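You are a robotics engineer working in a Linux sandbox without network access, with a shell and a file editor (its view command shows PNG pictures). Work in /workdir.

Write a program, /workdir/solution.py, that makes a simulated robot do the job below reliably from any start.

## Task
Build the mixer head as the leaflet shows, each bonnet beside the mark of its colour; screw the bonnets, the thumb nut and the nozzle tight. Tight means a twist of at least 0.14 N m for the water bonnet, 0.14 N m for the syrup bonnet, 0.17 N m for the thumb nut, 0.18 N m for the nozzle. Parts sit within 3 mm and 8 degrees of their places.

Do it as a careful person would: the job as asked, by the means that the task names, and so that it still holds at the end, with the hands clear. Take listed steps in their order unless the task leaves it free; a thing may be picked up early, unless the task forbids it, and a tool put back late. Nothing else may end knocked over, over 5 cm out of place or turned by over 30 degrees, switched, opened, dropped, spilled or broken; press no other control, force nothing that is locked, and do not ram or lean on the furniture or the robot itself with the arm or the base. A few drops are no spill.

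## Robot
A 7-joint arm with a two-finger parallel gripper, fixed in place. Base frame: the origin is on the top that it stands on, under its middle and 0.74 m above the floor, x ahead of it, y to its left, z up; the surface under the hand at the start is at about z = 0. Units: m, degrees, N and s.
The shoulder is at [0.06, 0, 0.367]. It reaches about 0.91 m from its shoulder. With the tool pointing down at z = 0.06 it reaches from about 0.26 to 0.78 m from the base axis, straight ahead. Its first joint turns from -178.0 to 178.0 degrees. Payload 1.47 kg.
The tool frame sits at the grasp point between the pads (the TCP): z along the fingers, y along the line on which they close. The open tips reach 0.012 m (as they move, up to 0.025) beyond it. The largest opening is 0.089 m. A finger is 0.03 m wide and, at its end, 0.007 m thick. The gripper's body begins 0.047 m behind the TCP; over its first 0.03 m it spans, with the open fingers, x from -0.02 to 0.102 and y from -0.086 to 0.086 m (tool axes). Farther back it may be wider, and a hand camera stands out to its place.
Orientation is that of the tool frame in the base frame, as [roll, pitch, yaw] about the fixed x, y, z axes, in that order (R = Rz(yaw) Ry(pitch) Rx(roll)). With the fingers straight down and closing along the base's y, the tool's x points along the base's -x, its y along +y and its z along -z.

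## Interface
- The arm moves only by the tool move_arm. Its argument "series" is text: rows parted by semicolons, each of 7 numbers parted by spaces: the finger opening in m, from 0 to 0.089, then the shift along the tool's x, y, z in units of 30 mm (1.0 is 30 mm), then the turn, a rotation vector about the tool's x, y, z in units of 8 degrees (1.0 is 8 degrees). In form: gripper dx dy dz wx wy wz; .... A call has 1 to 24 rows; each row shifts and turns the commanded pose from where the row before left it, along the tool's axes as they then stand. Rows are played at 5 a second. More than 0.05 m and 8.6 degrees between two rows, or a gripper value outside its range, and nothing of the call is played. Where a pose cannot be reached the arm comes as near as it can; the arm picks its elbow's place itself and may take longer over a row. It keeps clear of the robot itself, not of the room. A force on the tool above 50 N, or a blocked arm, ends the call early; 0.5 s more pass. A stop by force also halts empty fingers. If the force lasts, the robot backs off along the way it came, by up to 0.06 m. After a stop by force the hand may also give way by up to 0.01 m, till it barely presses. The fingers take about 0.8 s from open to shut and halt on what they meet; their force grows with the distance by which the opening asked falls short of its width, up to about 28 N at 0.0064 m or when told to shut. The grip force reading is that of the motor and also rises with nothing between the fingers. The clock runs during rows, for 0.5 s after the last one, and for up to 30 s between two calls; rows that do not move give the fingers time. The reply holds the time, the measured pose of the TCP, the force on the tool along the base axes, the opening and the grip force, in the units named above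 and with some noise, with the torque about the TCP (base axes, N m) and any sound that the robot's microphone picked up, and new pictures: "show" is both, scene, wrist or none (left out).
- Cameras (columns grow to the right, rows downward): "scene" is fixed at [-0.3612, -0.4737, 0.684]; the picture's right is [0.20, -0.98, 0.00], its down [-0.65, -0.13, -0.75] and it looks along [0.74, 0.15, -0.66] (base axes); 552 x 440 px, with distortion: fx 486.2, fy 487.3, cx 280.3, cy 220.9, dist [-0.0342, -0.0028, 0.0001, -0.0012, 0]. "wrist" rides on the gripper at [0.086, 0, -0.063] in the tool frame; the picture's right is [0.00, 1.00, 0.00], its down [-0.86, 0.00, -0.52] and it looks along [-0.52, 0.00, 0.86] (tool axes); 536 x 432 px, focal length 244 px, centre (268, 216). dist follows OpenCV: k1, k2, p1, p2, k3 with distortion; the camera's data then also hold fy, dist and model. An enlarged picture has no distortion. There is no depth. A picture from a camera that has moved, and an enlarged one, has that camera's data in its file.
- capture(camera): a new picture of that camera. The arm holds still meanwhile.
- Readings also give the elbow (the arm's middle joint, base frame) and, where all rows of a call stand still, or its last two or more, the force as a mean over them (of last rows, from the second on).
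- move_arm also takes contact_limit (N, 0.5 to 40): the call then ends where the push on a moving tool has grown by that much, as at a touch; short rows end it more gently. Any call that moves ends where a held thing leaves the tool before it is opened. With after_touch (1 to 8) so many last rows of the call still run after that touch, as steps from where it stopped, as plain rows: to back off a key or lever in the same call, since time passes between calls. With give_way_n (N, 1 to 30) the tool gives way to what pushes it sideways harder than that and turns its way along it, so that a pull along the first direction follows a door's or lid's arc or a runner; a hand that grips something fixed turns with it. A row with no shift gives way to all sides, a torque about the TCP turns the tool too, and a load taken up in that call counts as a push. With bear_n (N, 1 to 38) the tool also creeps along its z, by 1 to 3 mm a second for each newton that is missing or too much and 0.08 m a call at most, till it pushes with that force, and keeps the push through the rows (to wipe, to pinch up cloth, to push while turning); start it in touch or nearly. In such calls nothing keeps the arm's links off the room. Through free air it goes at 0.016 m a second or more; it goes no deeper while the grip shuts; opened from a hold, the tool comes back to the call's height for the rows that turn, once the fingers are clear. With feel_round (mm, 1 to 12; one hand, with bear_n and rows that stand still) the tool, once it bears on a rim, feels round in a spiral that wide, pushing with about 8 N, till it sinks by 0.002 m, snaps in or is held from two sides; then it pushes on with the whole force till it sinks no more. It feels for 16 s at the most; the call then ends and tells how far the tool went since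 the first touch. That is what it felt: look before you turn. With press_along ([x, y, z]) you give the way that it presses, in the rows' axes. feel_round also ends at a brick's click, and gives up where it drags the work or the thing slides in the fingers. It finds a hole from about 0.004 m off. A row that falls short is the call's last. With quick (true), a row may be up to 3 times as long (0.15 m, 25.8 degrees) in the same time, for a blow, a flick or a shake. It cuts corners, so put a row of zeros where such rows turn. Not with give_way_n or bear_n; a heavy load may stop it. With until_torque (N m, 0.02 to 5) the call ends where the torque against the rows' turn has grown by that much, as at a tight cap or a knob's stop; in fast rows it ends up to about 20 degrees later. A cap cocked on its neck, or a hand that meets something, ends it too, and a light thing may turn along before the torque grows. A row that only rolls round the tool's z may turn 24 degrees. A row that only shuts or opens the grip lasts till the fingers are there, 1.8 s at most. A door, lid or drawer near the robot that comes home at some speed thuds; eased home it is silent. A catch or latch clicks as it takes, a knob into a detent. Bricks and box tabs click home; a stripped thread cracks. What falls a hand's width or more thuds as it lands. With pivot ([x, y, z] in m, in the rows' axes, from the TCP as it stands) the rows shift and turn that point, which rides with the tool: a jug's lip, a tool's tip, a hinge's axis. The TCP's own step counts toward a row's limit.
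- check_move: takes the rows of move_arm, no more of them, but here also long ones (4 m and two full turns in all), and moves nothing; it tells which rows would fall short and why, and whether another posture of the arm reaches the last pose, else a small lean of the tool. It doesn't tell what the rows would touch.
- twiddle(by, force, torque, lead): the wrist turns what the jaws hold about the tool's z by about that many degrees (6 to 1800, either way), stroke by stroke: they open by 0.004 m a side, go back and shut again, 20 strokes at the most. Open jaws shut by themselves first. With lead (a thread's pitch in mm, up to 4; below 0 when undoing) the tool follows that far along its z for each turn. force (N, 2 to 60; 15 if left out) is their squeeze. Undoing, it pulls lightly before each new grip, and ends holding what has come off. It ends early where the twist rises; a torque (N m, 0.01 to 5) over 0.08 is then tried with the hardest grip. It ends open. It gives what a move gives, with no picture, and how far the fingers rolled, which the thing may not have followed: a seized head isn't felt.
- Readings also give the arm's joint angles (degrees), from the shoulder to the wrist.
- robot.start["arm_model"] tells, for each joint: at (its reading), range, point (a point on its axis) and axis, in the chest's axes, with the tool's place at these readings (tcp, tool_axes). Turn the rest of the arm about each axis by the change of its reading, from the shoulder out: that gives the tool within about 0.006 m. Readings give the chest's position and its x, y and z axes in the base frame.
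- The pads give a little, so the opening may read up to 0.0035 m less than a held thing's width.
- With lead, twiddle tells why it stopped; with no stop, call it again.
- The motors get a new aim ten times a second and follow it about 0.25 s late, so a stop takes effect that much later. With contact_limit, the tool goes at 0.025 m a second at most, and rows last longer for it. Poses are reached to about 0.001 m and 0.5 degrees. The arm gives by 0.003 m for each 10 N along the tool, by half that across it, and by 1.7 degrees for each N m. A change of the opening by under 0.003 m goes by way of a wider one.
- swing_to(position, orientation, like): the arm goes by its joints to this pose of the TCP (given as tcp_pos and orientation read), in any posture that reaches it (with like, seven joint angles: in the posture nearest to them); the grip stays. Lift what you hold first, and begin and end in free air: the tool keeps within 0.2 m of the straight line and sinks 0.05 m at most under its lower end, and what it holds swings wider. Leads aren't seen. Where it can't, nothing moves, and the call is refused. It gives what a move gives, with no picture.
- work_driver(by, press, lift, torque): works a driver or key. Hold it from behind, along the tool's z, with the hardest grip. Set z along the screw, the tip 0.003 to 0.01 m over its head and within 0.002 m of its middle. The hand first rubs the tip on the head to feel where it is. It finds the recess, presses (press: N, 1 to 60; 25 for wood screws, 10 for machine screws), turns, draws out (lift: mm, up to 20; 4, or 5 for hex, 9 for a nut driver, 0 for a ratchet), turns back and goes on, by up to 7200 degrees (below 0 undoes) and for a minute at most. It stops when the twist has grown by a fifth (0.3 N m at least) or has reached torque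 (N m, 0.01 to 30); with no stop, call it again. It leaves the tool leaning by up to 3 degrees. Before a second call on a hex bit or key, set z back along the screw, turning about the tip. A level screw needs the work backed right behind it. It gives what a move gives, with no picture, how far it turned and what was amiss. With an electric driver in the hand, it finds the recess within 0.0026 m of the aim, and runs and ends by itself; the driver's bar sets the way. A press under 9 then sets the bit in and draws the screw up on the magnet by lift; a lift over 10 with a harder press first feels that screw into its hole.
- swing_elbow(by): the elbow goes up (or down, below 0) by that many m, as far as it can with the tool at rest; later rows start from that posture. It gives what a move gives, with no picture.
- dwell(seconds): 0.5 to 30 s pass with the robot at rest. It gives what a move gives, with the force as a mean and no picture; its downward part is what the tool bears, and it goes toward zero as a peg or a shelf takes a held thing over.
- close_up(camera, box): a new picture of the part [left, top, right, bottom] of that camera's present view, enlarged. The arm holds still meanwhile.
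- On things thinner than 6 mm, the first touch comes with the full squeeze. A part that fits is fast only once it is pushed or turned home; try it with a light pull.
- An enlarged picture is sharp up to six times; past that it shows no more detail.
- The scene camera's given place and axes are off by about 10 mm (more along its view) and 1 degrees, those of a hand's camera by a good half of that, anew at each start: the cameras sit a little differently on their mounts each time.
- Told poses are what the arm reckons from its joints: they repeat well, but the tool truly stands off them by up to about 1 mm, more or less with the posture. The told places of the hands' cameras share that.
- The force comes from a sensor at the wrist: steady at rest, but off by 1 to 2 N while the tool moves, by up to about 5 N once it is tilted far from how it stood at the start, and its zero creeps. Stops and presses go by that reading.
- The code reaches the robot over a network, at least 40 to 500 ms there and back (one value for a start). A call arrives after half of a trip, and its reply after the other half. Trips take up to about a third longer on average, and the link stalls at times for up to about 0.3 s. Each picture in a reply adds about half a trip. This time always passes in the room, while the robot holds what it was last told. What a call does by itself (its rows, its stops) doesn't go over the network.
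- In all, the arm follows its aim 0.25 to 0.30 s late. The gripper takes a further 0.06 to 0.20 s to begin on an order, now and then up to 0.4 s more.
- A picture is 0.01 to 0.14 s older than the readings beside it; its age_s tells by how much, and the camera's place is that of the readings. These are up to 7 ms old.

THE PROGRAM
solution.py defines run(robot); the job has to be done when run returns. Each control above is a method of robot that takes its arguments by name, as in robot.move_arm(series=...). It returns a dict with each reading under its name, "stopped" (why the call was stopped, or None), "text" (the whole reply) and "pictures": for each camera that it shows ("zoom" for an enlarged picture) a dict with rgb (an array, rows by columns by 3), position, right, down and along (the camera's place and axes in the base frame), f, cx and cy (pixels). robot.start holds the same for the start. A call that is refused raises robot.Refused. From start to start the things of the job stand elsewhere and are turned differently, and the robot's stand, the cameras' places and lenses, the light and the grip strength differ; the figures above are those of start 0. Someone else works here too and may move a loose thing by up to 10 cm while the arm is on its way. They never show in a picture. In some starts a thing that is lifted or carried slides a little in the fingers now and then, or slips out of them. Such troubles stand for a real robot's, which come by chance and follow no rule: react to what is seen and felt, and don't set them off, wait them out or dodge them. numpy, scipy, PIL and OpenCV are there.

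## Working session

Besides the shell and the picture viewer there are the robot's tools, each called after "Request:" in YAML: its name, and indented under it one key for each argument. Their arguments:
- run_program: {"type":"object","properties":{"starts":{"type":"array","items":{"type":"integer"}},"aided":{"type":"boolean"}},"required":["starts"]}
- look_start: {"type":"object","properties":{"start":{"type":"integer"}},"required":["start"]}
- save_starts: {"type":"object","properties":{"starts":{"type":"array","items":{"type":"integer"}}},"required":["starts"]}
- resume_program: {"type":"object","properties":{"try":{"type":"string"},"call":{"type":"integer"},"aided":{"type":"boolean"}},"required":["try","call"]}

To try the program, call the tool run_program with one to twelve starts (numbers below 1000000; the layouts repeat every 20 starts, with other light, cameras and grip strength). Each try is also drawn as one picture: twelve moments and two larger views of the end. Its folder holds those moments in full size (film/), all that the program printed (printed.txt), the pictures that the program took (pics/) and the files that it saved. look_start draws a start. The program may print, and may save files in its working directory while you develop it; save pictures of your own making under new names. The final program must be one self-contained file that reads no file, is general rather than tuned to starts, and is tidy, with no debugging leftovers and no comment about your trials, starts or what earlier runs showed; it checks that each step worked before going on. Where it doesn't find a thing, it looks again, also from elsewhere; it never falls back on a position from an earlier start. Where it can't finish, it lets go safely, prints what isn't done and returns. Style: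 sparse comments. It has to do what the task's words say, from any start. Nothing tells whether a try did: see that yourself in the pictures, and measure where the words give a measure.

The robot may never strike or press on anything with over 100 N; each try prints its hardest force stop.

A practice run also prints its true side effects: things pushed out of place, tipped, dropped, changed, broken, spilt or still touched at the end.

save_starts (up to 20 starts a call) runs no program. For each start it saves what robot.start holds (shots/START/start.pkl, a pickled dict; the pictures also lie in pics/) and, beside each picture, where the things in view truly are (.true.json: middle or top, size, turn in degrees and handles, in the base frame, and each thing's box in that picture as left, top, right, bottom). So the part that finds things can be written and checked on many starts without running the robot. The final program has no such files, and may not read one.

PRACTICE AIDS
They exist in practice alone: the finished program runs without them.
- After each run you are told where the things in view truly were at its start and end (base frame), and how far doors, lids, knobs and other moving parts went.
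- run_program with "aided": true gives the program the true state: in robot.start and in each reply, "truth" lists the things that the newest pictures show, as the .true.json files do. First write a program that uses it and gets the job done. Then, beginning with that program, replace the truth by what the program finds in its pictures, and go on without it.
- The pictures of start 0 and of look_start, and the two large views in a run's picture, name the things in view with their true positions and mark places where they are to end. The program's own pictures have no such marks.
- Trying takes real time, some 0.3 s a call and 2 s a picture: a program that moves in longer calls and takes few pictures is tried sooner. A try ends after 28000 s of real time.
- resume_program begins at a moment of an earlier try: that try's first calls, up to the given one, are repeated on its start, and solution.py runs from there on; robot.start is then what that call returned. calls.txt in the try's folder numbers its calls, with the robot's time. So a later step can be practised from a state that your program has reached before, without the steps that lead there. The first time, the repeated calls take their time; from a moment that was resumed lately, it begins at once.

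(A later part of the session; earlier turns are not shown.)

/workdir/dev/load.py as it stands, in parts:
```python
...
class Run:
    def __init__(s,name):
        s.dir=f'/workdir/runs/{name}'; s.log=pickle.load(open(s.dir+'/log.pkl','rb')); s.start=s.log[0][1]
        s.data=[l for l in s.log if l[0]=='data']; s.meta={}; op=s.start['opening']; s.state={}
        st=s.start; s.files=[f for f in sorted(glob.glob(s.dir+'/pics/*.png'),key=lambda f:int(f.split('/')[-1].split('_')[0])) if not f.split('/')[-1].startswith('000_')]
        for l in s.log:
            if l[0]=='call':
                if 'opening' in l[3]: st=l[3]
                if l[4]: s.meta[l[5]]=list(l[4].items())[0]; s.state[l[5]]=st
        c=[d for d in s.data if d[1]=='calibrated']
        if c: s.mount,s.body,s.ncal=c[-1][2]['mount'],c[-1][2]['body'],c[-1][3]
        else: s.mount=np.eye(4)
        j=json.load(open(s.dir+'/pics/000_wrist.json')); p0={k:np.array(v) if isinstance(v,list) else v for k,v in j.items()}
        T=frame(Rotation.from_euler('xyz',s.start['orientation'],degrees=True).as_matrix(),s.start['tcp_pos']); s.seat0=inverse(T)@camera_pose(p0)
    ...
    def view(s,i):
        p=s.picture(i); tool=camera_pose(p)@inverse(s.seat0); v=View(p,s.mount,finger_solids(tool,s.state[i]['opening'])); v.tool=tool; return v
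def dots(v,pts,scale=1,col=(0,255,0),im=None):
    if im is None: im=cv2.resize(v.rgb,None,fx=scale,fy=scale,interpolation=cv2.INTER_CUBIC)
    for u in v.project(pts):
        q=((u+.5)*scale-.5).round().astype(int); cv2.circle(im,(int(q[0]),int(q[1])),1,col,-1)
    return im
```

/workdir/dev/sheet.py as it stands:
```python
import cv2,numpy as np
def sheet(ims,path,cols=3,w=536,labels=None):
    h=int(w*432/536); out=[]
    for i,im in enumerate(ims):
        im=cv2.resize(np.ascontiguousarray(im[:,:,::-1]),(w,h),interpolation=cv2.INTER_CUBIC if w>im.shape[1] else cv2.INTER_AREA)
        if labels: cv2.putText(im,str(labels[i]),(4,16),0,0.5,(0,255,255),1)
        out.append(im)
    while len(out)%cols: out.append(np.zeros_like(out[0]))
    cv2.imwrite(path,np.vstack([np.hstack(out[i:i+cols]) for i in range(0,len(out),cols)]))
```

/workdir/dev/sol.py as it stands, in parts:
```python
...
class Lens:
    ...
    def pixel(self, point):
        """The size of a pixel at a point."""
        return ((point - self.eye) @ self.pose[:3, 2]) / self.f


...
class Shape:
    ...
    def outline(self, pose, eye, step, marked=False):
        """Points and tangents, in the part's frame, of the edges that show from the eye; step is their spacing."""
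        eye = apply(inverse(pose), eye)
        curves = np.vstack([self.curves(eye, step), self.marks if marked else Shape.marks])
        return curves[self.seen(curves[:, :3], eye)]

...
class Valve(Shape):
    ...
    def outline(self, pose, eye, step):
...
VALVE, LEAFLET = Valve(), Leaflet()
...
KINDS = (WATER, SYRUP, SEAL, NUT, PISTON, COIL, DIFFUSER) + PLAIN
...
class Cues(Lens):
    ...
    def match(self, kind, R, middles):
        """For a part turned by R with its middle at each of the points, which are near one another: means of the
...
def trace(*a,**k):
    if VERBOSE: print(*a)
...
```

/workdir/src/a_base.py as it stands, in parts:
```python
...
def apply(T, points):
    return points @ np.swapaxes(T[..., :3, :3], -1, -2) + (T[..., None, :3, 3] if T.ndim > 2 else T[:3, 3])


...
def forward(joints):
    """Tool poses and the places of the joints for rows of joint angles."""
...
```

Request:
run_program:
  starts: [11,4,9]

```text
start 11: the program ran to its end; ended at 1247 s after 544 calls; force stops 0; side effects: none; picture: runs/013_start11/film.png
truly, at the start (base frame, m): ceramic sleeve middle [0.779, 0.189, 0.017], turned -25.0 degrees; flow piston middle [0.532, 0.466, 0.022], turned 53.0 degrees; spring middle [0.301, 0.453, 0.01], turned -34.0 degrees; solenoid coil middle [0.307, 0.398, 0.015], turned 13.0 degrees; ceramic sleeve middle [0.349, 0.154, 0.017], turned 84.0 degrees; flow piston middle [0.55, 0.19, 0.022], turned 153.0 degrees; spring middle [0.631, 0.138, 0.01], turned 15.0 degrees; solenoid coil middle [0.285, 0.198, 0.015], turned 36.0 degrees; coil yoke middle [0.027, 0.359, 0.022], turned 163.0 degrees; nozzle seal middle [0.133, 0.319, 0.023], turned 163.0 degrees; diffuser middle [0.053, 0.47, 0.021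], turned -135.0 degrees; water bonnet middle [0.608, 0.26, 0.041], turned -28.0 degrees; syrup bonnet middle [0.478, 0.209, 0.029], turned -161.0 degrees; thumb nut middle [0.109, 0.487, 0.008], turned -68.0 degrees; nozzle middle [0.42, 0.45, 0.035], turned -72.0 degrees; mixer head leaflet middle [0.389, -0.012, 0.133], turned -174.0 degrees
truly, at the end (base frame, m): solenoid coil middle [0.326, 0.265, 0.055], turned -21.0 degrees; solenoid coil middle [0.374, 0.264, 0.055], turned 39.0 degrees; coil yoke middle [0.351, 0.265, 0.072], turned 0.0 degrees; nozzle seal middle [0.351, 0.329, 0.043], turned 132.0 degrees; diffuser middle [0.351, 0.329, 0.061], turned -180.0 degrees; water bonnet middle [0.416, 0.325, 0.069], turned -2.0 degrees; syrup bonnet middle [0.284, 0.325, 0.069], turned -115.0 degrees; thumb nut middle [0.35, 0.265, 0.082], turned -148.0 degrees; nozzle middle [0.35, 0.329, 0.08], turned -91.0 degrees; mixer head leaflet middle [0.389, -0.012, 0.133], turned -174.0 degrees; regulator parts board middle [0.628, 0.33, 0.006], turned -178.0 degrees; nozzle parts board middle [0.052, 0.286, 0.01], turned 163.0 degrees
The mixer head is built and tight.
real 1911 cpu 50 pics 144

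start 4: the program ran to its end; ended at 1302 s after 667 calls; force stops 0; side effects: none; picture: runs/013_start4/film.png
truly, at the start (base frame, m): ceramic sleeve middle [0.324, -0.225, 0.017], turned -2.0 degrees; flow piston middle [0.366, -0.263, 0.022], turned 140.0 degrees; spring middle [0.339, -0.297, 0.007], turned 141.0 degrees; solenoid coil middle [0.58, -0.646, 0.027], turned -39.0 degrees; ceramic sleeve middle [-0.031, -0.197, 0.017], turned -43.0 degrees; flow piston middle [0.279, -0.161, 0.022], turned -139.0 degrees; spring middle [0.379, -0.524, 0.01], turned -74.0 degrees; solenoid coil middle [0.534, -0.608, 0.027], turned -39.0 degrees; coil yoke middle [0.521, -0.671, 0.022], turned -39.0 degrees; nozzle seal middle [0.438, -0.594, 0.023], turned -39.0 degrees; diffuser middle [0.297, -0.554, 0.021], turned 17.0 degrees; water bonnet middle [0.212, -0.215, 0.041], turned -79.0 degrees; syrup bonnet middle [0.143, -0.334, 0.041], turned -146.0 degrees; thumb nut middle [0.45, -0.361, 0.008], turned -24.0 degrees; nozzle middle [0.254, -0.479, 0.035], turned 103.0 degrees; mixer head leaflet middle [0.597, -0.259, 0.133], turned -34.0 degrees
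truly, at the end (base frame, m): solenoid coil middle [0.359, -0.382, 0.055], turned -43.0 degrees; solenoid coil middle [0.326, -0.347, 0.055], turned 163.0 degrees; coil yoke middle [0.343, -0.364, 0.072], turned -45.0 degrees; nozzle seal middle [0.297, -0.41, 0.043], turned -27.0 degrees; diffuser middle [0.298, -0.41, 0.061], turned 22.0 degrees; water bonnet middle [0.254, -0.36, 0.069], turned -83.0 degrees; syrup bonnet middle [0.347, -0.453, 0.069], turned -119.0 degrees; thumb nut middle [0.343, -0.364, 0.082], turned -57.0 degrees; nozzle middle [0.298, -0.409, 0.08], turned 134.0 degrees; mixer head leaflet middle [0.597, -0.259, 0.133], turned -34.0 degrees; regulator parts board middle [0.121, -0.236, 0.006], turned -41.0 degrees; nozzle parts board middle [0.525, -0.595, 0.01], turned -39.0 degrees
The mixer head is built and tight.
real 2156 cpu 71 pics 176

start 9: the program ran to its end; ended at 625 s after 359 calls; force stops 0; side effects: mh bonnet is still touched; picture: runs/013_start9/film.png
truly, at the start (base frame, m): ceramic sleeve middle [0.037, -0.316, 0.017], turned -43.0 degrees; flow piston middle [0.149, -0.033, 0.022], turned 39.0 degrees; spring middle [0.536, -0.33, 0.01], turned -57.0 degrees; solenoid coil middle [0.834, -0.122, 0.027], turned 11.0 degrees; ceramic sleeve middle [0.46, -0.051, 0.017], turned -93.0 degrees; flow piston middle [0.417, -0.082, 0.022], turned -155.0 degrees; spring middle [0.286, -0.37, 0.01], turned 16.0 degrees; solenoid coil middle [0.504, -0.119, 0.015], turned 86.0 degrees; coil yoke middle [0.815, -0.183, 0.022], turned 11.0 degrees; nozzle seal middle [0.702, -0.197, 0.023], turned 11.0 degrees; diffuser middle [0.591, -0.268, 0.021], turned -127.0 degrees; water bonnet middle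 [0.318, -0.323, 0.017], turned 103.0 degrees; syrup bonnet middle [0.311, -0.16, 0.017], turned 25.0 degrees; thumb nut middle [0.822, -0.058, 0.02], turned 101.0 degrees; nozzle middle [0.712, -0.38, 0.035], turned 51.0 degrees; regulator parts board middle [0.18, -0.225, 0.006], turned 0.0 degrees
truly, at the end (base frame, m): ceramic sleeve middle [0.516, -0.225, 0.045], turned 22.0 degrees; flow piston middle [0.516, -0.226, 0.058], turned 68.0 degrees; spring middle [0.516, -0.225, 0.081], turned -54.0 degrees; solenoid coil middle [0.834, -0.122, 0.027], turned 11.0 degrees; solenoid coil middle [0.504, -0.119, 0.015], turned 86.0 degrees; coil yoke middle [0.815, -0.183, 0.022], turned 11.0 degrees; nozzle seal middle [0.702, -0.197, 0.023], turned 11.0 degrees; diffuser middle [0.591, -0.268, 0.021], turned -127.0 degrees; water bonnet middle [0.384, -0.225, 0.069], turned -59.0 degrees; syrup bonnet middle [0.311, -0.161, 0.125], turned 25.0 degrees; thumb nut middle [0.822, -0.058, 0.02], turned 101.0 degrees; nozzle middle [0.712, -0.38, 0.035], turned 51.0 degrees; regulator parts board middle [0.18, -0.225, 0.006], turned 0.0 degrees; mixer head leaflet middle [0.479, 0.141, 0.133], turned -7.0 degrees
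While clearing up: swing_to was refused: it found no way there; nothing moved
While clearing up: swing_to was refused: it found no way there; nothing moved
Not done: syrup bonnet, coil, coil, yoke, thumb nut, seal, diffuser, nozzle
real 901 cpu 45 pics 110
```

```bash
cd /workdir; cp solution.py tmp/sol_013.py; grep -v -E "found |views" runs/013_start11/trace.txt | sed 's/stopped in row.*force on the tool changed.*/touch/' | cut -c1-200 | sed -n '4,200p' | grep -v -E "body|hover|inspect|plan|touch" | cut -c1-170
```

```text
[28 p14 42s] board 0.33 [298.32  18.57   0.  ]
[28 p14 42s] leaflet 0.58 [-29.18 223.09   0.  ]
[32 p16 72s] ===== sleeve
[46 p20 98s] shut -0.00 [-0.38 -0.25  0.06] [-0.1 -0.1  0. ]
[48 p21 100s] hold sleeve 0.51 0.42  [-0.29  0.57 -1.13] 0.00 open 18.00
[53 p22 108s] hold sleeve 0.46 0.44  [ 0.07  0.82 -0.12] 0.00 open 18.00
[56 p23 113s] sunk 49.79 of 28.00 [-0.1  0.1  0.4]
[57 p23 121s]    stop: stopped in row 3: it sank and bears again, or is held from two sides; the commanded pose is now the measured one
[57 p23 121s] felt 27.80 [-2.1  -0.14] [ 0.1 -0.2  1.3] ['stopped in row 3: it sank and bears again, or is held from two sides; the commanded pose is now the measured one
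[60 p24 125s] seated sleeve 0.71 0.71 [ 0.  0. 28.] 0.00
[60 p24 125s] ===== sleeve
[74 p28 150s] shut -0.30 [0.5  0.03 0.94] [-0.2  0.4 -0.2]
[76 p29 152s] hold sleeve 0.61 0.39  [-0.1  -0.32 -1.13] 0.00 open 17.70
[80 p30 161s] hold sleeve 0.48 0.44  [ 0.39  0.5  -0.32] 0.00 open 17.70
[83 p31 166s] sunk 49.99 of 28.00 [-0.3  0.3  0.1]
[84 p31 170s]    stop: stopped in row 3: it sank and bears again, or is held from two sides; the commanded pose is now the measured one
[84 p31 170s] felt 28.40 [-0.07  0.16] [-0.2  0.3  0.3] ['stopped in row 3: it sank and bears again, or is held from two sides; the commanded pose is now the measured one
[87 p32 173s] seated sleeve 0.72 0.72 [-1.  0. 28.] 0.00
[87 p32 173s] ===== piston
[99 p36 198s] shut -0.30 [0.23 0.42 0.25] [0.  0.1 0. ]
[101 p37 200s] hold piston 0.67 0.35  [ 0.47  0.42 -0.85] 0.00 open 15.70
[105 p38 207s] hold piston 0.62 0.32  [0.23 0.83 0.1 ] 0.00 open 15.70
[108 p39 216s] sunk 38.31 of 38.00 [ 0.1 -0.1 -0.1]
[111 p40 220s] seated piston 0.78 0.77 [ 0.01  1.   34.  ] 0.00
[111 p40 220s] ===== piston
[123 p44 245s] shut -0.10 [-0.08  0.04 -0.04] [ 0.1 -0.1  0. ]
[125 p45 247s] hold piston 0.65 0.41  [ 0.36  0.53 -0.08] 0.00 open 15.90
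[129 p46 254s] hold piston 0.58 0.40  [0.07 0.85 0.09] 0.00 open 15.90
[132 p47 262s] sunk 38.10 of 38.00 [ 0.   0.6 -0.3]
[135 p48 266s] seated piston 0.81 0.81 [-0.5  0.5 35. ] 0.00
[135 p48 266s] ===== spring
[149 p52 290s] shut 0.50 [-0.04  0.1  -0.02] [-0.2  0.  -0.2]
[151 p53 293s] hold spring 0.42 0.47  [ 0.26  0.94 -0.16] 0.00 open 14.50
[154 p54 299s] hold spring 0.41 0.47  [ 0.06  0.92 -0.2 ] 0.00 open 14.50
[157 p55 305s] sunk 70.67 of 71.30 [-0.4  0.   0.8]
[160 p56 309s] seated spring 0.52 0.54 [ 0.01  1.   67.3 ] 0.00
[160 p56 309s] ===== spring
[174 p60 334s] shut 0.50 [ 0.06  0.53 -0.12] [-0.4  0.2 -0.2]
[176 p61 337s] hold spring 0.46 0.44  [0.5  0.85 0.25] 0.00 open 14.50
[180 p62 343s] hold spring 0.35 0.38  [-0.19  0.65  0.17] 0.00 open 14.50
[183 p63 349s] sunk 70.81 of 71.30 [ 0.   0.1 -0.2]
[186 p64 353s] seated spring 0.54 0.55 [ 0.5  1.  69.3] 0.00
[186 p64 353s] ===== water bonnet
[198 p68 377s] shut -0.50 [ 0.09  0.37 -0.34] [-0.4  0.2 -0.1]
[200 p69 379s] hold water bonnet 0.55 0.36  [0.08 0.52 0.1 ] 0.00 open 32.50
[204 p70 385s] hold water bonnet 0.61 0.32  [0.12 0.59 0.11] 0.00 open 32.50
[208 p71 397s] sunk 44.21 of 45.20 [-2.  -1.4 -0.2]
[211 p72 401s] seated water bonnet 0.68 0.68 [ 0.01  1.   44.  ] 0.00
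[217 p73 422s] twiddle 220.00 z 43.77 [ 67.8  28.1 -24.3 125.2  22.3  30.7  96.4] 48.70
[221 p73 437s] twiddle 220.00 z 42.77 [ 58.3  26.7 -15.1 125.4  13.9  29.5 102.5] 48.40
[225 p73 452s] twiddle 220.00 z 41.17 [ 54.   26.3 -11.  125.8  10.5  28.5 105. ] 48.70
[229 p73 468s] twiddle 220.00 z 40.17 [ 53.4  26.5 -10.4 125.4   9.5  28.9 105.7] 48.70
[233 p73 491s]    stop: the twist at the wrist rose to the torque asked for
[233 p73 491s] twiddle 175.00 z 38.77 [ 36.2  26.5   5.9 125.4  -5.2  28.4  36. ] 48.40
[236 p74 495s] seated water bonnet 0.71 0.72 [-1.   0.5 42. ] 0.00
[236 p74 495s] ===== syrup bonnet
[248 p78 519s] shut -0.20 [-0.25  0.23 -0.12] [-0.1  0.1 -0.2]
[250 p79 521s] hold syrup bonnet 0.68 0.33  [-0.07  0.72 -0.93] 0.00 open 32.80
[254 p80 526s] hold syrup bonnet 0.63 0.51  [-0.3   0.72  0.34] 0.00 open 32.80
[258 p81 538s] sunk 45.22 of 45.20 [ 0.   0.3 -0.4]
[261 p82 542s] seated syrup bonnet 0.81 0.80 [ 0.5  1.  44. ] 0.00
[267 p83 563s] twiddle 220.00 z 43.20 [ 73.9  15.3 -16.5 144.4  11.6  21.4 102.1] 48.40
[271 p83 578s] twiddle 220.00 z 42.30 [ 62.8  14.8  -6.6 144.7   5.1  20.6 107. ] 48.70
[275 p83 593s] twiddle 220.00 z 40.70 [ 57.6  15.   -1.9 144.5   1.6  20.5 109.7] 48.70
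[279 p83 609s] twiddle 220.00 z 39.70 [ 57.   15.2  -1.4 144.7   1.2  20.  109.7] 48.40
[283 p83 632s]    stop: the twist at the wrist rose to the torque asked for
[283 p83 632s] twiddle 174.00 z 39.20 [ 41.2  15.8  12.8 144.4  -9.8  20.6  41.9] 49.30
[286 p84 636s] seated syrup bonnet 0.78 0.77 [-1.  0. 42.] 0.00
[286 p84 636s] ===== coil
[300 p88 663s] shut -0.70 [-0.21  0.31 -0.2 ] [ 0.3  0.1 -0.6]
[302 p89 665s] hold coil 0.70 0.69  [-0.53  0.64  0.02] 0.00 open 31.30
[306 p90 671s] hold coil 0.76 0.74  [ 0.05  1.11 -0.23] 0.00 open 31.30
[309 p91 676s] sunk 77.24 of 40.00 [-0.4 -0.2 -1.2]
[310 p91 688s]    stop: stopped in row 3: it sank and bears again, or is held from two sides; the commanded pose is now the measured one
[310 p91 688s] felt 39.14 [-0.84 -0.37] [-0.1  1.3 -0.2] ['stopped in row 3: it sank and bears again, or is held from two sides; the commanded pose is now the measured on
[313 p92 692s] seated coil 0.94 0.95 [ 0.5  1.  39. ] 0.00
[313 p92 692s] ===== coil
[328 p96 720s] shut -0.70 [-0.28  0.67 -0.19] [-0.2  0.1 -0.2]
[330 p97 722s] hold coil 0.82 0.82  [ 0.28  0.7  -0.14] 0.00 open 31.30
[334 p98 728s] hold coil 0.75 0.49  [ 0.01  0.74 -0.13] 0.00 open 31.30
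[338 p99 740s] sunk 39.32 of 40.00 [-0.2  0.  -0.2]
[341 p100 744s] seated coil 0.91 0.91 [-1.  0. 40.] 0.00
[341 p100 744s] ===== yoke
[356 p104 775s] shut 0.10 [-0.28  0.66 -0.2 ] [ 0.2  0.2 -0.4]
[358 p105 778s] hold yoke 0.62 0.52  [0.05 0.66 0.32] 0.00 open 24.10
[362 p106 785s] hold yoke 0.44 0.42  [ 0.36  0.54 -0.3 ] 0.00 open 23.50
[365 p107 792s] sunk 71.73 of 72.00 [-0.1  0.3 -1. ]
[368 p108 796s] seated yoke 0.66 0.64 [ 1.   0.5 67. ] 0.00
[368 p108 796s] ===== thumb nut
[382 p112 821s] shut -1.30 [ 0.61 -0.17  0.22] [-0.2  0.4 -0.2]
[384 p113 824s] hold thumb nut 0.77 0.62  [ 0.5   0.37 -0.14] 0.00 open 23.20
[388 p114 830s] hold thumb nut 0.73 0.65  [ 0.36  0.86 -0.14] 0.00 open 23.20
[391 p115 837s] sunk 79.67 of 81.10 [-1.3 -0.7 -1.7]
[394 p116 841s] seated thumb nut 0.87 0.87 [ 0.5  0.5 79. ] 0.00
[400 p117 860s] twiddle 220.00 z 79.19 [ 57.   11.8 -13.4 145.1   6.7  23.5 107.6] 37.70
[404 p117 875s] twiddle 220.00 z 78.29 [ 47.2  11.7  -4.3 145.1   2.2  23.3 110.9] 37.70
[408 p117 891s] twiddle 220.00 z 76.99 [ 46.1  12.   -3.4 145.    2.   23.3 111.2] 35.70
[412 p117 907s] twiddle 220.00 z 77.19 [ 44.7  11.9  -2.1 145.2   0.9  22.9 112. ] 35.70
[416 p117 923s] twiddle 220.00 z 76.19 [ 44.   12.1  -1.3 145.    0.9  23.1 111.9] 35.70
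[420 p117 939s] twiddle 220.00 z 75.39 [ 43.8  12.2  -1.1 145.1   0.7  22.7 112.3] 35.70
[424 p117 955s] twiddle 220.00 z 73.89 [ 44.   12.4  -1.3 145.3   1.   22.1 111.8] 35.70
[428 p117 970s] twiddle 220.00 z 73.89 [ 43.5  12.4  -1.  145.2   1.2  22.3 111.2] 35.70
[432 p117 986s] twiddle 220.00 z 73.09 [ 43.7  12.6  -1.2 145.1   1.2  22.4 111.7] 35.70
[436 p117 1009s]    stop: the twist at the wrist rose to the torque asked for
[436 p117 1009s] twiddle 188.00 z 73.29 [ 29.8  12.8  11.7 145.1  -7.1  22.4  38.1] 35.70
[439 p118 1013s] seated thumb nut 0.82 0.82 [ 0.5  0.5 73. ] 0.00
[439 p118 1013s] ===== seal
[453 p122 1041s] shut -0.10 [-0.33  0.58  0.42] [0.7 0.1 0.3]
[455 p123 1043s] hold seal 0.70 0.71  [0.14 0.4  0.02] 0.00 open 53.90
[460 p124 1052s] hold seal 0.69 0.62  [ 0.44  0.84 -0.21] 0.00 open 53.90
[463 p125 1058s] sunk 41.64 of 41.50 [-0.2  0.3 -0.1]
[466 p126 1062s] seated seal 0.85 0.88 [-1.  -0.5 41. ] 0.00
[466 p126 1062s] ===== diffuser
[481 p130 1092s] shut -0.10 [0.17 0.27 0.4 ] [0.4 0.5 0.1]
[483 p131 1094s] hold diffuser 0.70 0.57  [0.55 0.85 0.33] 0.00 open 13.90
[488 p132 1102s] hold diffuser 0.68 0.41  [-0.05  1.05 -0.33] 0.00 open 13.90
[491 p133 1107s] sunk 50.08 of 40.00 [0.2 0.2 0. ]
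[492 p133 1112s]    stop: stopped in row 3: it sank and bears again, or is held from two sides; the commanded pose is now the measured one
[492 p133 1112s] felt 39.38 [-0.22 -0.96] [-0.1  0.   0.5] ['stopped in row 3: it sank and bears again, or is held from two sides; the commanded pose is now the measured 
[495 p134 1116s] seated diffuser 0.83 0.83 [-0.5  0.5 40. ] 0.00
[495 p134 1116s] ===== nozzle
[509 p138 1143s] shut -0.40 [0.02 0.11 0.8 ] [ 0.3  0.2 -0.4]
[511 p139 1146s] hold nozzle 0.33 0.38  [ 0.74  0.69 -0.37] 0.00 open 51.60
[515 p140 1152s] hold nozzle 0.29 0.32  [-0.02  0.5  -0.33] 0.00 open 51.60
```

```bash
cd /workdir; grep -n -m12 -B6 -A3 REFUSED runs/013_start9/trace.txt | cut -c1-170 | head -24; python3 - <<'E'
import pickle,numpy as np
L=pickle.load(open('runs/013_start9/log.pkl','rb'))
for i,l in enumerate(L):
    if l[0]=='refused':
        p=[x for x in L[:i] if x[0]=='call' and 'tcp_pos' in x[3]][-1][3]
        print(l[2],p['tcp_pos'],p['orientation'],p['joint angles']); break
E
```

```text
86-[189 p64 337s] ===== water bonnet
87-[193 p66 345s] inspect water bonnet 0.78 [-0.72 -0.19  0.38] tilt 89.99 z 16.31
88-[194 p67 345s] plan water bonnet 2.59 30.00 None
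89-[199 p68 356s] hover water bonnet 0.72 [0.11 0.69 0.  ]
90-[203 p68 364s] shut -0.60 [ 0.24 -0.62  0.03] [-1. -2.  1.]
91-[205 p69 366s] hold water bonnet 0.53 0.48  [ 0.31 -0.1  -0.65] 0.00 open 32.40
92:[207 p69 368s] REFUSED swing_to it found no way there; nothing moved
93-[207 p69 368s] TROUBLE water bonnet swing_to was refused: it found no way there; nothing moved
94-[209 p70 370s] hold water bonnet 0.55 0.42  [ 0.04  0.05 -0.41] 0.00 open 32.40
95:[210 p70 370s] REFUSED swing_to it found no way there; nothing moved
96-[210 p70 370s] TROUBLE water bonnet swing_to was refused: it found no way there; nothing moved
97-[212 p71 372s] hold water bonnet 0.55 0.57  [ 0.1   0.05 -0.4 ] 0.00 open 32.40
98-[216 p72 381s] hold water bonnet 0.62 0.45  [ 0.45  0.69 -0.12] 0.00 open 32.40
--
125-[288 p86 561s] shut -0.10 [ 0.37  0.29 -0.22] [-0.4  0.2 -0.4]
126-[290 p87 563s] hold syrup bonnet 0.67 0.41  [-0.12  0.05  0.29] 0.00 open 32.40
127-[291 p87 566s] TROUBLE syrup bonnet no clear way
128-[293 p88 567s] hold syrup bonnet 0.67 0.52  [0.49 0.5  0.01] 0.00 open 32.40
129-[293 p88 567s] TROUBLE syrup bonnet no clear way
130-[295 p89 570s] hold syrup bonnet 0.67 0.50  [ 0.3   0.59 -0.05] 0.00 open 32.40
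131:[296 p89 570s] REFUSED swing_to it found no way there; nothing moved
132-[296 p89 570s] TROUBLE syrup bonnet swing_to was refused: it found no way there; nothing moved
133-[298 p90 572s] hold syrup bonnet 0.67 0.53  [ 0.28  0.67 -0.07] 0.00 open 32.40
134:[299 p90 572s] REFUSED swing_to it found no way there; nothing moved
{'position': [0.3934139502642569, -0.2311336780841855, 0.18], 'orientation': [179.99957126701474, 30.094785421465428, -30.05034867627024], 'like': [-33.704021336196384, 23.298209768409087, -0.0, 111.00284290414181, -1.8894967807404817, 75.7505983653097, -2.6969741052642604]} [0.3182, -0.3244, 0.1397] [179.4, -59.9, -166.4] [-28.3, 40.8, -3.0, 103.3, -35.4, 86.9, 154.5]
```

View /workdir/runs/013_start4/film.png

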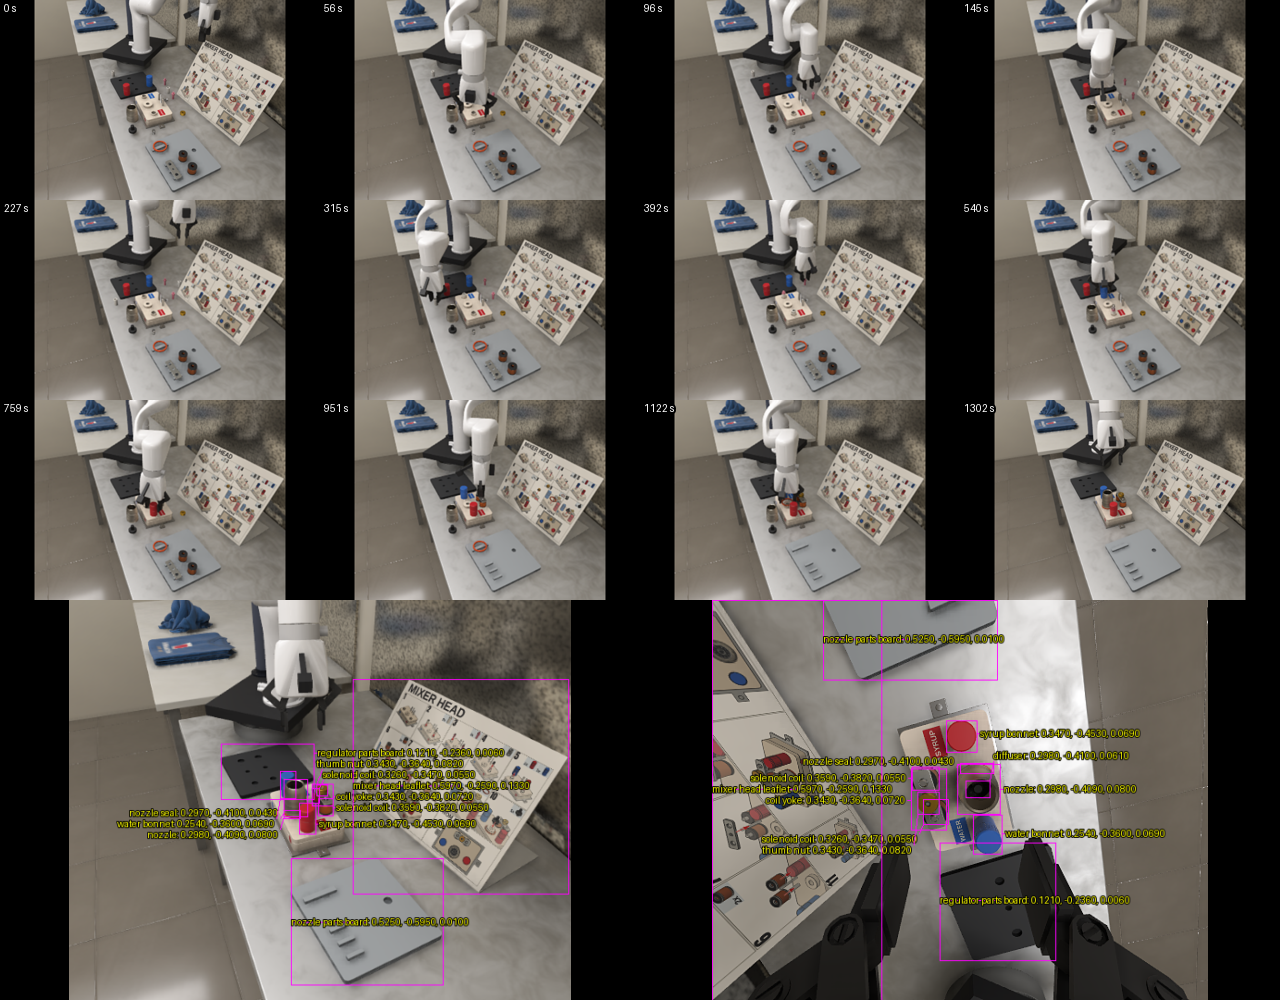

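```bash
cd /workdir/dev; cat > tr.py <<'E'
"""odd events of runs: tr.py 013 [start]"""
import sys,glob,re
def nums(s): return [float(x) for x in re.findall(r'-?\d+\.?\d*',s)]
for d in sorted(glob.glob('/workdir/runs/%s_start%s'%(sys.argv[1],sys.argv[2] if len(sys.argv)>2 else '*'))):
    out=[]; felt=0; last=''; rep=0
    for l in open(d+'/trace.txt'):
        m=re.match(r'\[(\d+) p(\d+) (\d+)s\] (.*)',l)
        if not m: out.append(l.rstrip()[:150]); continue
        t=m[4]; w=t.split()[0]; n=nums(t); odd=False
        if w in('TROUBLE','doubt','hunt','parked') or 'SLID' in t: odd=True
        if w=='felt': felt+=1; odd=n[0]>depth+2.2; t=t[:45]
        if w=='sunk': depth=n[1]
        if w=='inspect': odd=n[0]<(.36 if 'spring' in t else .48) or max(map(abs,n[1:4]))>4
        if w=='plan': odd='inf' in t or n[0]>6
        if w=='stop:': odd=not any(x in t for x in('changed by as much','sank and bears','rose to the torque'))
        if w=='seated': odd=n[-1]>3 or n[0]<.35
        if w=='views': odd=n[0]<n[1]
        if w=='calibrated': odd=n[-1]>.3
        if odd:
            t=re.sub(r'\s+',' ',t)[:125]
            if t==last: rep+=1
            else: out.append('%s/p%s %s'%(m[1],m[2],t))
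            last=t
    print('##',d.split('/')[-1],'felt',felt); print('\n'.join(out[:int(sys.argv[3]) if len(sys.argv)>3 else 14]))
E
python3 tr.py 013 '*' 24; cat > t11.py <<'E'
from load import *
for n in ('013_start9','013_start4','013_start11'):
    L=pickle.load(open('../runs/%s/log.pkl'%n,'rb')); ok=[]; k=0
    for l in L:
        if l[0]=='start': p=l[1]
        if l[0] in('refused','call') and l[1]=='swing_to':
            q0,q1=np.array(p['joint angles']),np.array(l[2]['like']); T=forward(np.linspace(q0,q1,40))[0]; z=T[:,2,3]
            info=(min(z[0],z[-1])-z.min(),np.abs(q1-q0).max(),abs(q0[6]),abs(q1[6]),max(q0[5],q1[5]),np.degrees(Rotation.from_matrix(T[0,:3,:3].T@T[-1,:3,:3]).magnitude()))
            if l[0]=='refused':
                k+=1
                if k<9: print(np.array(info),q0,q1.round())
            else: ok.append(info)
        if l[0]=='call' and 'tcp_pos' in l[3]: p=l[3]
    print(n,k,'ok max',np.max(ok,0),len(ok))
E
python3 t11.py
```

```text
## 013_start11 felt 4

## 013_start4 felt 11
36/p18 inspect spring 0.21 [-1.12 0. -4.87] tilt 124.14 z 7.50
55/p24 TROUBLE sleeve the fingers did not close on the sleeve as they should
82/p31 felt 47.84 [-9.12 -0.31] [-0.7 -0.9 6.8] []
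84/p31 felt 47.72 [-2.4 -1.6] [ 0.8 -0.8 6.4] []
86/p31 felt 47.55 [-3.5 -0.9] [ 1.5 -0.9 6.6] []
86/p31 TROUBLE sleeve the sleeve would not go in
89/p32 hold sleeve 0.17 0.36 SLID [ 7.76 2.1 -18.65] 8.93 open 17.30
94/p34 hold sleeve 0.24 0.38 SLID [ 15.76 2.27 -10.1 ] 22.01 open 17.30
102/p35 parked sleeve 3.49
109/p37 inspect sleeve 0.06 [-1.62 -6.48 -2.55] tilt 29.71 z -0.07
109/p37 hunt ['sleeve']
151/p49 inspect sleeve 0.35 [-10.72 -18.3 -19.41] tilt 99.17 z 2.80
152/p50 plan sleeve 18.85 75.00 park 90
157/p51 TROUBLE sleeve the sleeve is not where it was
163/p53 inspect sleeve 0.31 [-1.66 3.82 -1.34] tilt 115.50 z 6.07
164/p54 doubt sleeve
168/p56 inspect sleeve 0.31 [-0.42 0.69 0.65] tilt 115.85 z 6.82
252/p83 plan spring 7.20 75.00 None
275/p88 seated spring 0.27 0.27 [-0. -0.71 71.3 ] 0.00
468/p135 plan yoke 6.33 30.00 None
## 013_start9 felt 2
207/p69 TROUBLE water bonnet swing_to was refused: it found no way there; nothing moved
219/p72 parked water bonnet 1.59
291/p87 TROUBLE syrup bonnet no clear way
296/p89 TROUBLE syrup bonnet swing_to was refused: it found no way there; nothing moved
[  0.   157.2  154.5    2.7   86.9  149.62] [-28.3  40.8  -3.  103.3 -35.4  86.9 154.5] [-34.  23.  -0. 111.  -2.  76.  -3.]
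[  0.   157.3  154.6    2.7   86.9  149.72] [-28.3  40.9  -3.  103.2 -35.4  86.9 154.6] [-34.  23.  -0. 111.  -2.  76.  -3.]
[  0.   137.15   7.3   40.28 -13.23  25.61] [  4.3   6.4  -1.1 169.8  75.2 -28.8  -7.3] [-64.   6.  -0. 153. -62. -13.  40.]
[  0.   137.13   7.3   40.27 -13.23  25.61] [  4.3   6.4  -1.1 169.8  75.2 -28.8  -7.3] [-64.   6.  -0. 153. -62. -13.  40.]
[  0.   137.11   7.3   40.25 -13.23  25.61] [  4.3   6.4  -1.1 169.8  75.2 -28.8  -7.3] [-64.   6.  -0. 153. -62. -13.  40.]
[  0.   137.16   7.3   40.29 -13.23  25.61] [  4.3   6.4  -1.1 169.8  75.2 -28.8  -7.3] [-64.   6.  -0. 152. -62. -13.  40.]
[  0.   137.11   7.3   40.25 -13.23  25.61] [  4.3   6.4  -1.1 169.8  75.2 -28.8  -7.3] [-64.   6.  -0. 153. -62. -13.  40.]
[  0.   137.16   7.3   40.29 -13.23  25.61] [  4.3   6.4  -1.1 169.8  75.2 -28.8  -7.3] [-64.   6.  -0. 152. -62. -13.  40.]
013_start9 25 ok max [  0.02 179.48 160.8  160.88  91.22 179.86] 52
013_start4 0 ok max [  0.04 260.88 160.9  160.68 111.2  179.94] 105
013_start11 0 ok max [  0.01 162.7  163.6  162.75  84.   172.47] 81
```

```bash
cd /workdir; sed -n '/===== sleeve/,/===== piston/p' runs/013_start4/trace.txt | grep -v "changed by" | cut -c1-150 | head -75; sed -n '92,128p' runs/013_start9/trace.txt | grep -v -E "changed by|twiddle|body" | cut -c1-130
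```

```text
[40 p20 76s] ===== sleeve
[44 p22 84s] inspect sleeve 0.73 [-0.06  0.15  0.25] tilt 0.19 z 0.25
[45 p23 84s] plan sleeve 2.91 0.00 None
[50 p24 92s] hover sleeve 0.76 [ 0.13 -0.35  0.  ]
[54 p24 99s] shut -9.70 [ 0.07 -0.01  0.19] [0.1 0.1 0.1]
[55 p24 100s] TROUBLE sleeve the fingers did not close on the sleeve as they should
[62 p26 111s] inspect sleeve 0.66 [ 0.57 -0.96  0.57] tilt 0.17 z 0.57
[63 p27 111s] plan sleeve 4.86 30.00 None
[68 p28 119s] hover sleeve 0.72 [ 0.78 -0.26  0.  ]
[72 p28 125s] shut -0.40 [-0.31 -0.08  0.06] [0.2 0.6 0.4]
[74 p29 127s] hold sleeve 0.68 0.49  [ 0.72 -0.28 -0.6 ] 0.00 open 17.60
[78 p30 134s] hold sleeve 0.63 0.56  [-0.73  1.21 -0.19] 0.00 open 17.60
[79 p31 134s] body [0.38 0.97 0.12]
[81 p31 137s] sunk 50.39 of 28.00 [-0.1  1.   0.6]
[82 p31 145s] felt 47.84 [-9.12 -0.31] [-0.7 -0.9  6.8] []
[83 p31 146s] sunk 47.86 of 28.00 [-0.2  0.8  0.5]
[84 p31 164s] felt 47.72 [-2.4 -1.6] [ 0.8 -0.8  6.4] []
[85 p31 165s] sunk 47.64 of 28.00 [0.6 0.4 1. ]
[86 p31 182s] felt 47.55 [-3.5 -0.9] [ 1.5 -0.9  6.6] []
[86 p31 182s] TROUBLE sleeve the sleeve would not go in
[89 p32 185s] hold sleeve 0.17 0.36 SLID [  7.76   2.1  -18.65] 8.93 open 17.30
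[90 p33 185s] hold sleeve 0.33 0.26  [-0.27  1.66  0.09] 0.00 open 17.30
[94 p34 189s] hold sleeve 0.24 0.38 SLID [ 15.76   2.27 -10.1 ] 22.01 open 17.30
[99 p35 195s] hold sleeve 0.26 0.26  [-0.37  0.77 -0.93] 0.00 open 17.30
[102 p35 200s] parked sleeve 3.49
[109 p37 211s] inspect sleeve 0.06 [-1.62 -6.48 -2.55] tilt 29.71 z -0.07
[109 p37 211s] hunt ['sleeve']
[111 p38 213s] views 1 of 1
[113 p39 215s] views 1 of 1
[113 p39 215s] found sleeve 0.69 2 [ 353.86 -144.46   17.  ] 0.00
[121 p41 229s] inspect sleeve 0.73 [0.95 0.34 0.33] tilt 0.21 z 0.33
[122 p42 229s] plan sleeve 2.96 0.00 None
[129 p43 241s] hover sleeve 0.75 [ 0.16  0.41 -0.  ]
[133 p43 248s] shut -0.40 [-0.83  0.42  0.81] [-0.1  0.5  0.7]
[135 p44 250s] hold sleeve 0.46 0.34  [-0.06  0.55 -0.02] 0.00 open 17.60
[140 p45 255s] hold sleeve 0.34 0.28  [-1.07  0.91  0.05] 0.00 open 17.60
[141 p46 255s] body [ 0.42  0.95 -0.15]
[143 p46 259s] sunk 50.29 of 28.00 [0.  0.5 0.6]
[144 p46 262s]    stop: stopped in row 3: it sank and bears again, or is held from two sides; the commanded pose is now the measured one
[144 p46 262s] felt 28.33 [ 2.13 -0.67] [-0.2  0.5  1.1] ['stopped in row 3: it sank and bears again, or is held from two sides; the commanded pose is
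[147 p47 265s] seated sleeve 0.70 0.70 [-0. -0. 27.] 0.00
[147 p47 265s] ===== sleeve
[151 p49 271s] inspect sleeve 0.35 [-10.72 -18.3  -19.41] tilt 99.17 z 2.80
[152 p50 271s] plan sleeve 18.85 75.00 park 90
[157 p51 285s] hover sleeve 0.11 [6.14 0.04 0.  ]
[157 p51 285s] TROUBLE sleeve the sleeve is not where it was
[163 p53 291s] inspect sleeve 0.31 [-1.66  3.82 -1.34] tilt 115.50 z 6.07
[164 p54 291s] doubt sleeve
[168 p56 296s] inspect sleeve 0.31 [-0.42  0.69  0.65] tilt 115.85 z 6.82
[168 p56 296s] found sleeve 0.66 1 [ 128.8  -419.28   17.  ] 0.00
[172 p58 304s] inspect sleeve 0.71 [0.35 0.52 0.4 ] tilt 0.03 z 0.40
[173 p59 304s] plan sleeve 2.91 0.00 None
[178 p60 310s] hover sleeve 0.69 [ 0.36  0.05 -0.  ]
[182 p60 316s] shut -0.40 [-0.62  0.4  -0.26] [0.  0.6 0.3]
[184 p61 318s] hold sleeve 0.47 0.37  [0.48 0.03 0.03] 0.00 open 17.60
[189 p62 324s] hold sleeve 0.39 0.39  [-0.76  1.1  -0.11] 0.00 open 17.60
[190 p63 324s] body [ 0.39  0.65 -0.42]
[192 p63 327s] sunk 51.03 of 28.00 [0.1 0.2 0.8]
[193 p63 334s]    stop: stopped in row 3: it sank and bears again, or is held from two sides; the commanded pose is now the measured one
[193 p63 334s] felt 28.43 [ 3.07 -0.05] [-0.6  0.9  1.2] ['stopped in row 3: it sank and bears again, or is held from two sides; the commanded pose is
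[196 p64 337s] seated sleeve 0.65 0.65 [-0.71  0.71 27.  ] 0.00
[196 p64 337s] ===== piston
[207 p69 368s] REFUSED swing_to it found no way there; nothing moved
[207 p69 368s] TROUBLE water bonnet swing_to was refused: it found no way there; nothing moved
[209 p70 370s] hold water bonnet 0.55 0.42  [ 0.04  0.05 -0.41] 0.00 open 32.40
[210 p70 370s] REFUSED swing_to it found no way there; nothing moved
[210 p70 370s] TROUBLE water bonnet swing_to was refused: it found no way there; nothing moved
[212 p71 372s] hold water bonnet 0.55 0.57  [ 0.1   0.05 -0.4 ] 0.00 open 32.40
[216 p72 381s] hold water bonnet 0.62 0.45  [ 0.45  0.69 -0.12] 0.00 open 32.40
[219 p72 388s] parked water bonnet 1.59
[226 p74 399s] inspect water bonnet 0.82 [ 0.25 -2.11 -0.35] tilt 0.05 z 0.20
[227 p75 399s] plan water bonnet 0.00 0.00 None
[231 p76 407s] hover water bonnet 0.82 [0.14 0.83 0.  ]
[235 p76 415s] shut -0.10 [-0.03  0.67  0.06] [ 0.3  0.  -0.2]
[237 p77 417s] hold water bonnet 0.67 0.61  [-0.08  0.43 -0.19] 0.00 open 32.90
[241 p78 423s] hold water bonnet 0.59 0.35  [ 0.7   0.5  -0.19] 0.00 open 32.90
[245 p79 434s] sunk 49.94 of 45.20 [ 0.5 -0.2 -0.2]
[246 p79 438s]    stop: stopped in row 3: it sank and bears again, or is held from two sides; the commanded pose is now the measur
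[246 p79 438s] felt 44.44 [-0.62  1.08] [ 1.2 -0.7  0.4] ['stopped in row 3: it sank and bears again, or is held from two sides; t
[249 p80 441s] seated water bonnet 0.68 0.68 [ 0. -0. 45.] 0.00
[271 p81 529s]    stop: the twist at the wrist rose to the torque asked for
[274 p82 532s] seated water bonnet 0.72 0.71 [-0.5  1.  39. ] 0.00
[274 p82 532s] ===== syrup bonnet
[278 p84 542s] inspect syrup bonnet 0.81 [-0.48  0.24  0.16] tilt 90.02 z 16.11
[279 p85 542s] plan syrup bonnet 3.48 60.00 None
[284 p86 553s] hover syrup bonnet 0.74 [ 0.13 -0.18  0.  ]
[288 p86 561s] shut -0.10 [ 0.37  0.29 -0.22] [-0.4  0.2 -0.4]
[290 p87 563s] hold syrup bonnet 0.67 0.41  [-0.12  0.05  0.29] 0.00 open 32.40
[291 p87 566s] TROUBLE syrup bonnet no clear way
[293 p88 567s] hold syrup bonnet 0.67 0.52  [0.49 0.5  0.01] 0.00 open 32.40
```

```bash
cd /workdir/dev; cat > pics.py <<'E'
"""pics.py run i j k.. : pictures with the poses traced right after them"""
from load import *
import sys
r=Run(sys.argv[1]); ims=[]; lab=[]; K={k.name:k.shape for k in KINDS}; K['body']=VALVE
idx=[]
for a in sys.argv[2:]:
    if '-' in a: x,y=map(int,a.split('-')); idx+=range(x,y+1)
    else: idx.append(int(a))
for i in idx:
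    v=r.view(i); im=v.rgb.copy(); t=str(i)
    for d in r.data:
        if 'pose' in d[2] and d[1] not in('found','parked') and (d[3]==i or d[1]=='inspect' and d[3]==i+1):
            s=K[d[2]['kind']]; P=d[2]['pose']; dots(v,apply(P,s.outline(P,v.eye,9*v.pixel(P[:3,3]))[:,:3]),im=im); t+=' '+d[1]
    ims.append(im); lab.append(t)
n=len(ims); cols=4 if n>9 else min(n,3)
sheet(ims,'/workdir/tmp/a.png',cols,340 if n>9 else 420,lab)
E
python3 pics.py 013_start4 21-22 24-26 28-37 48
```

```text
(no output)
```

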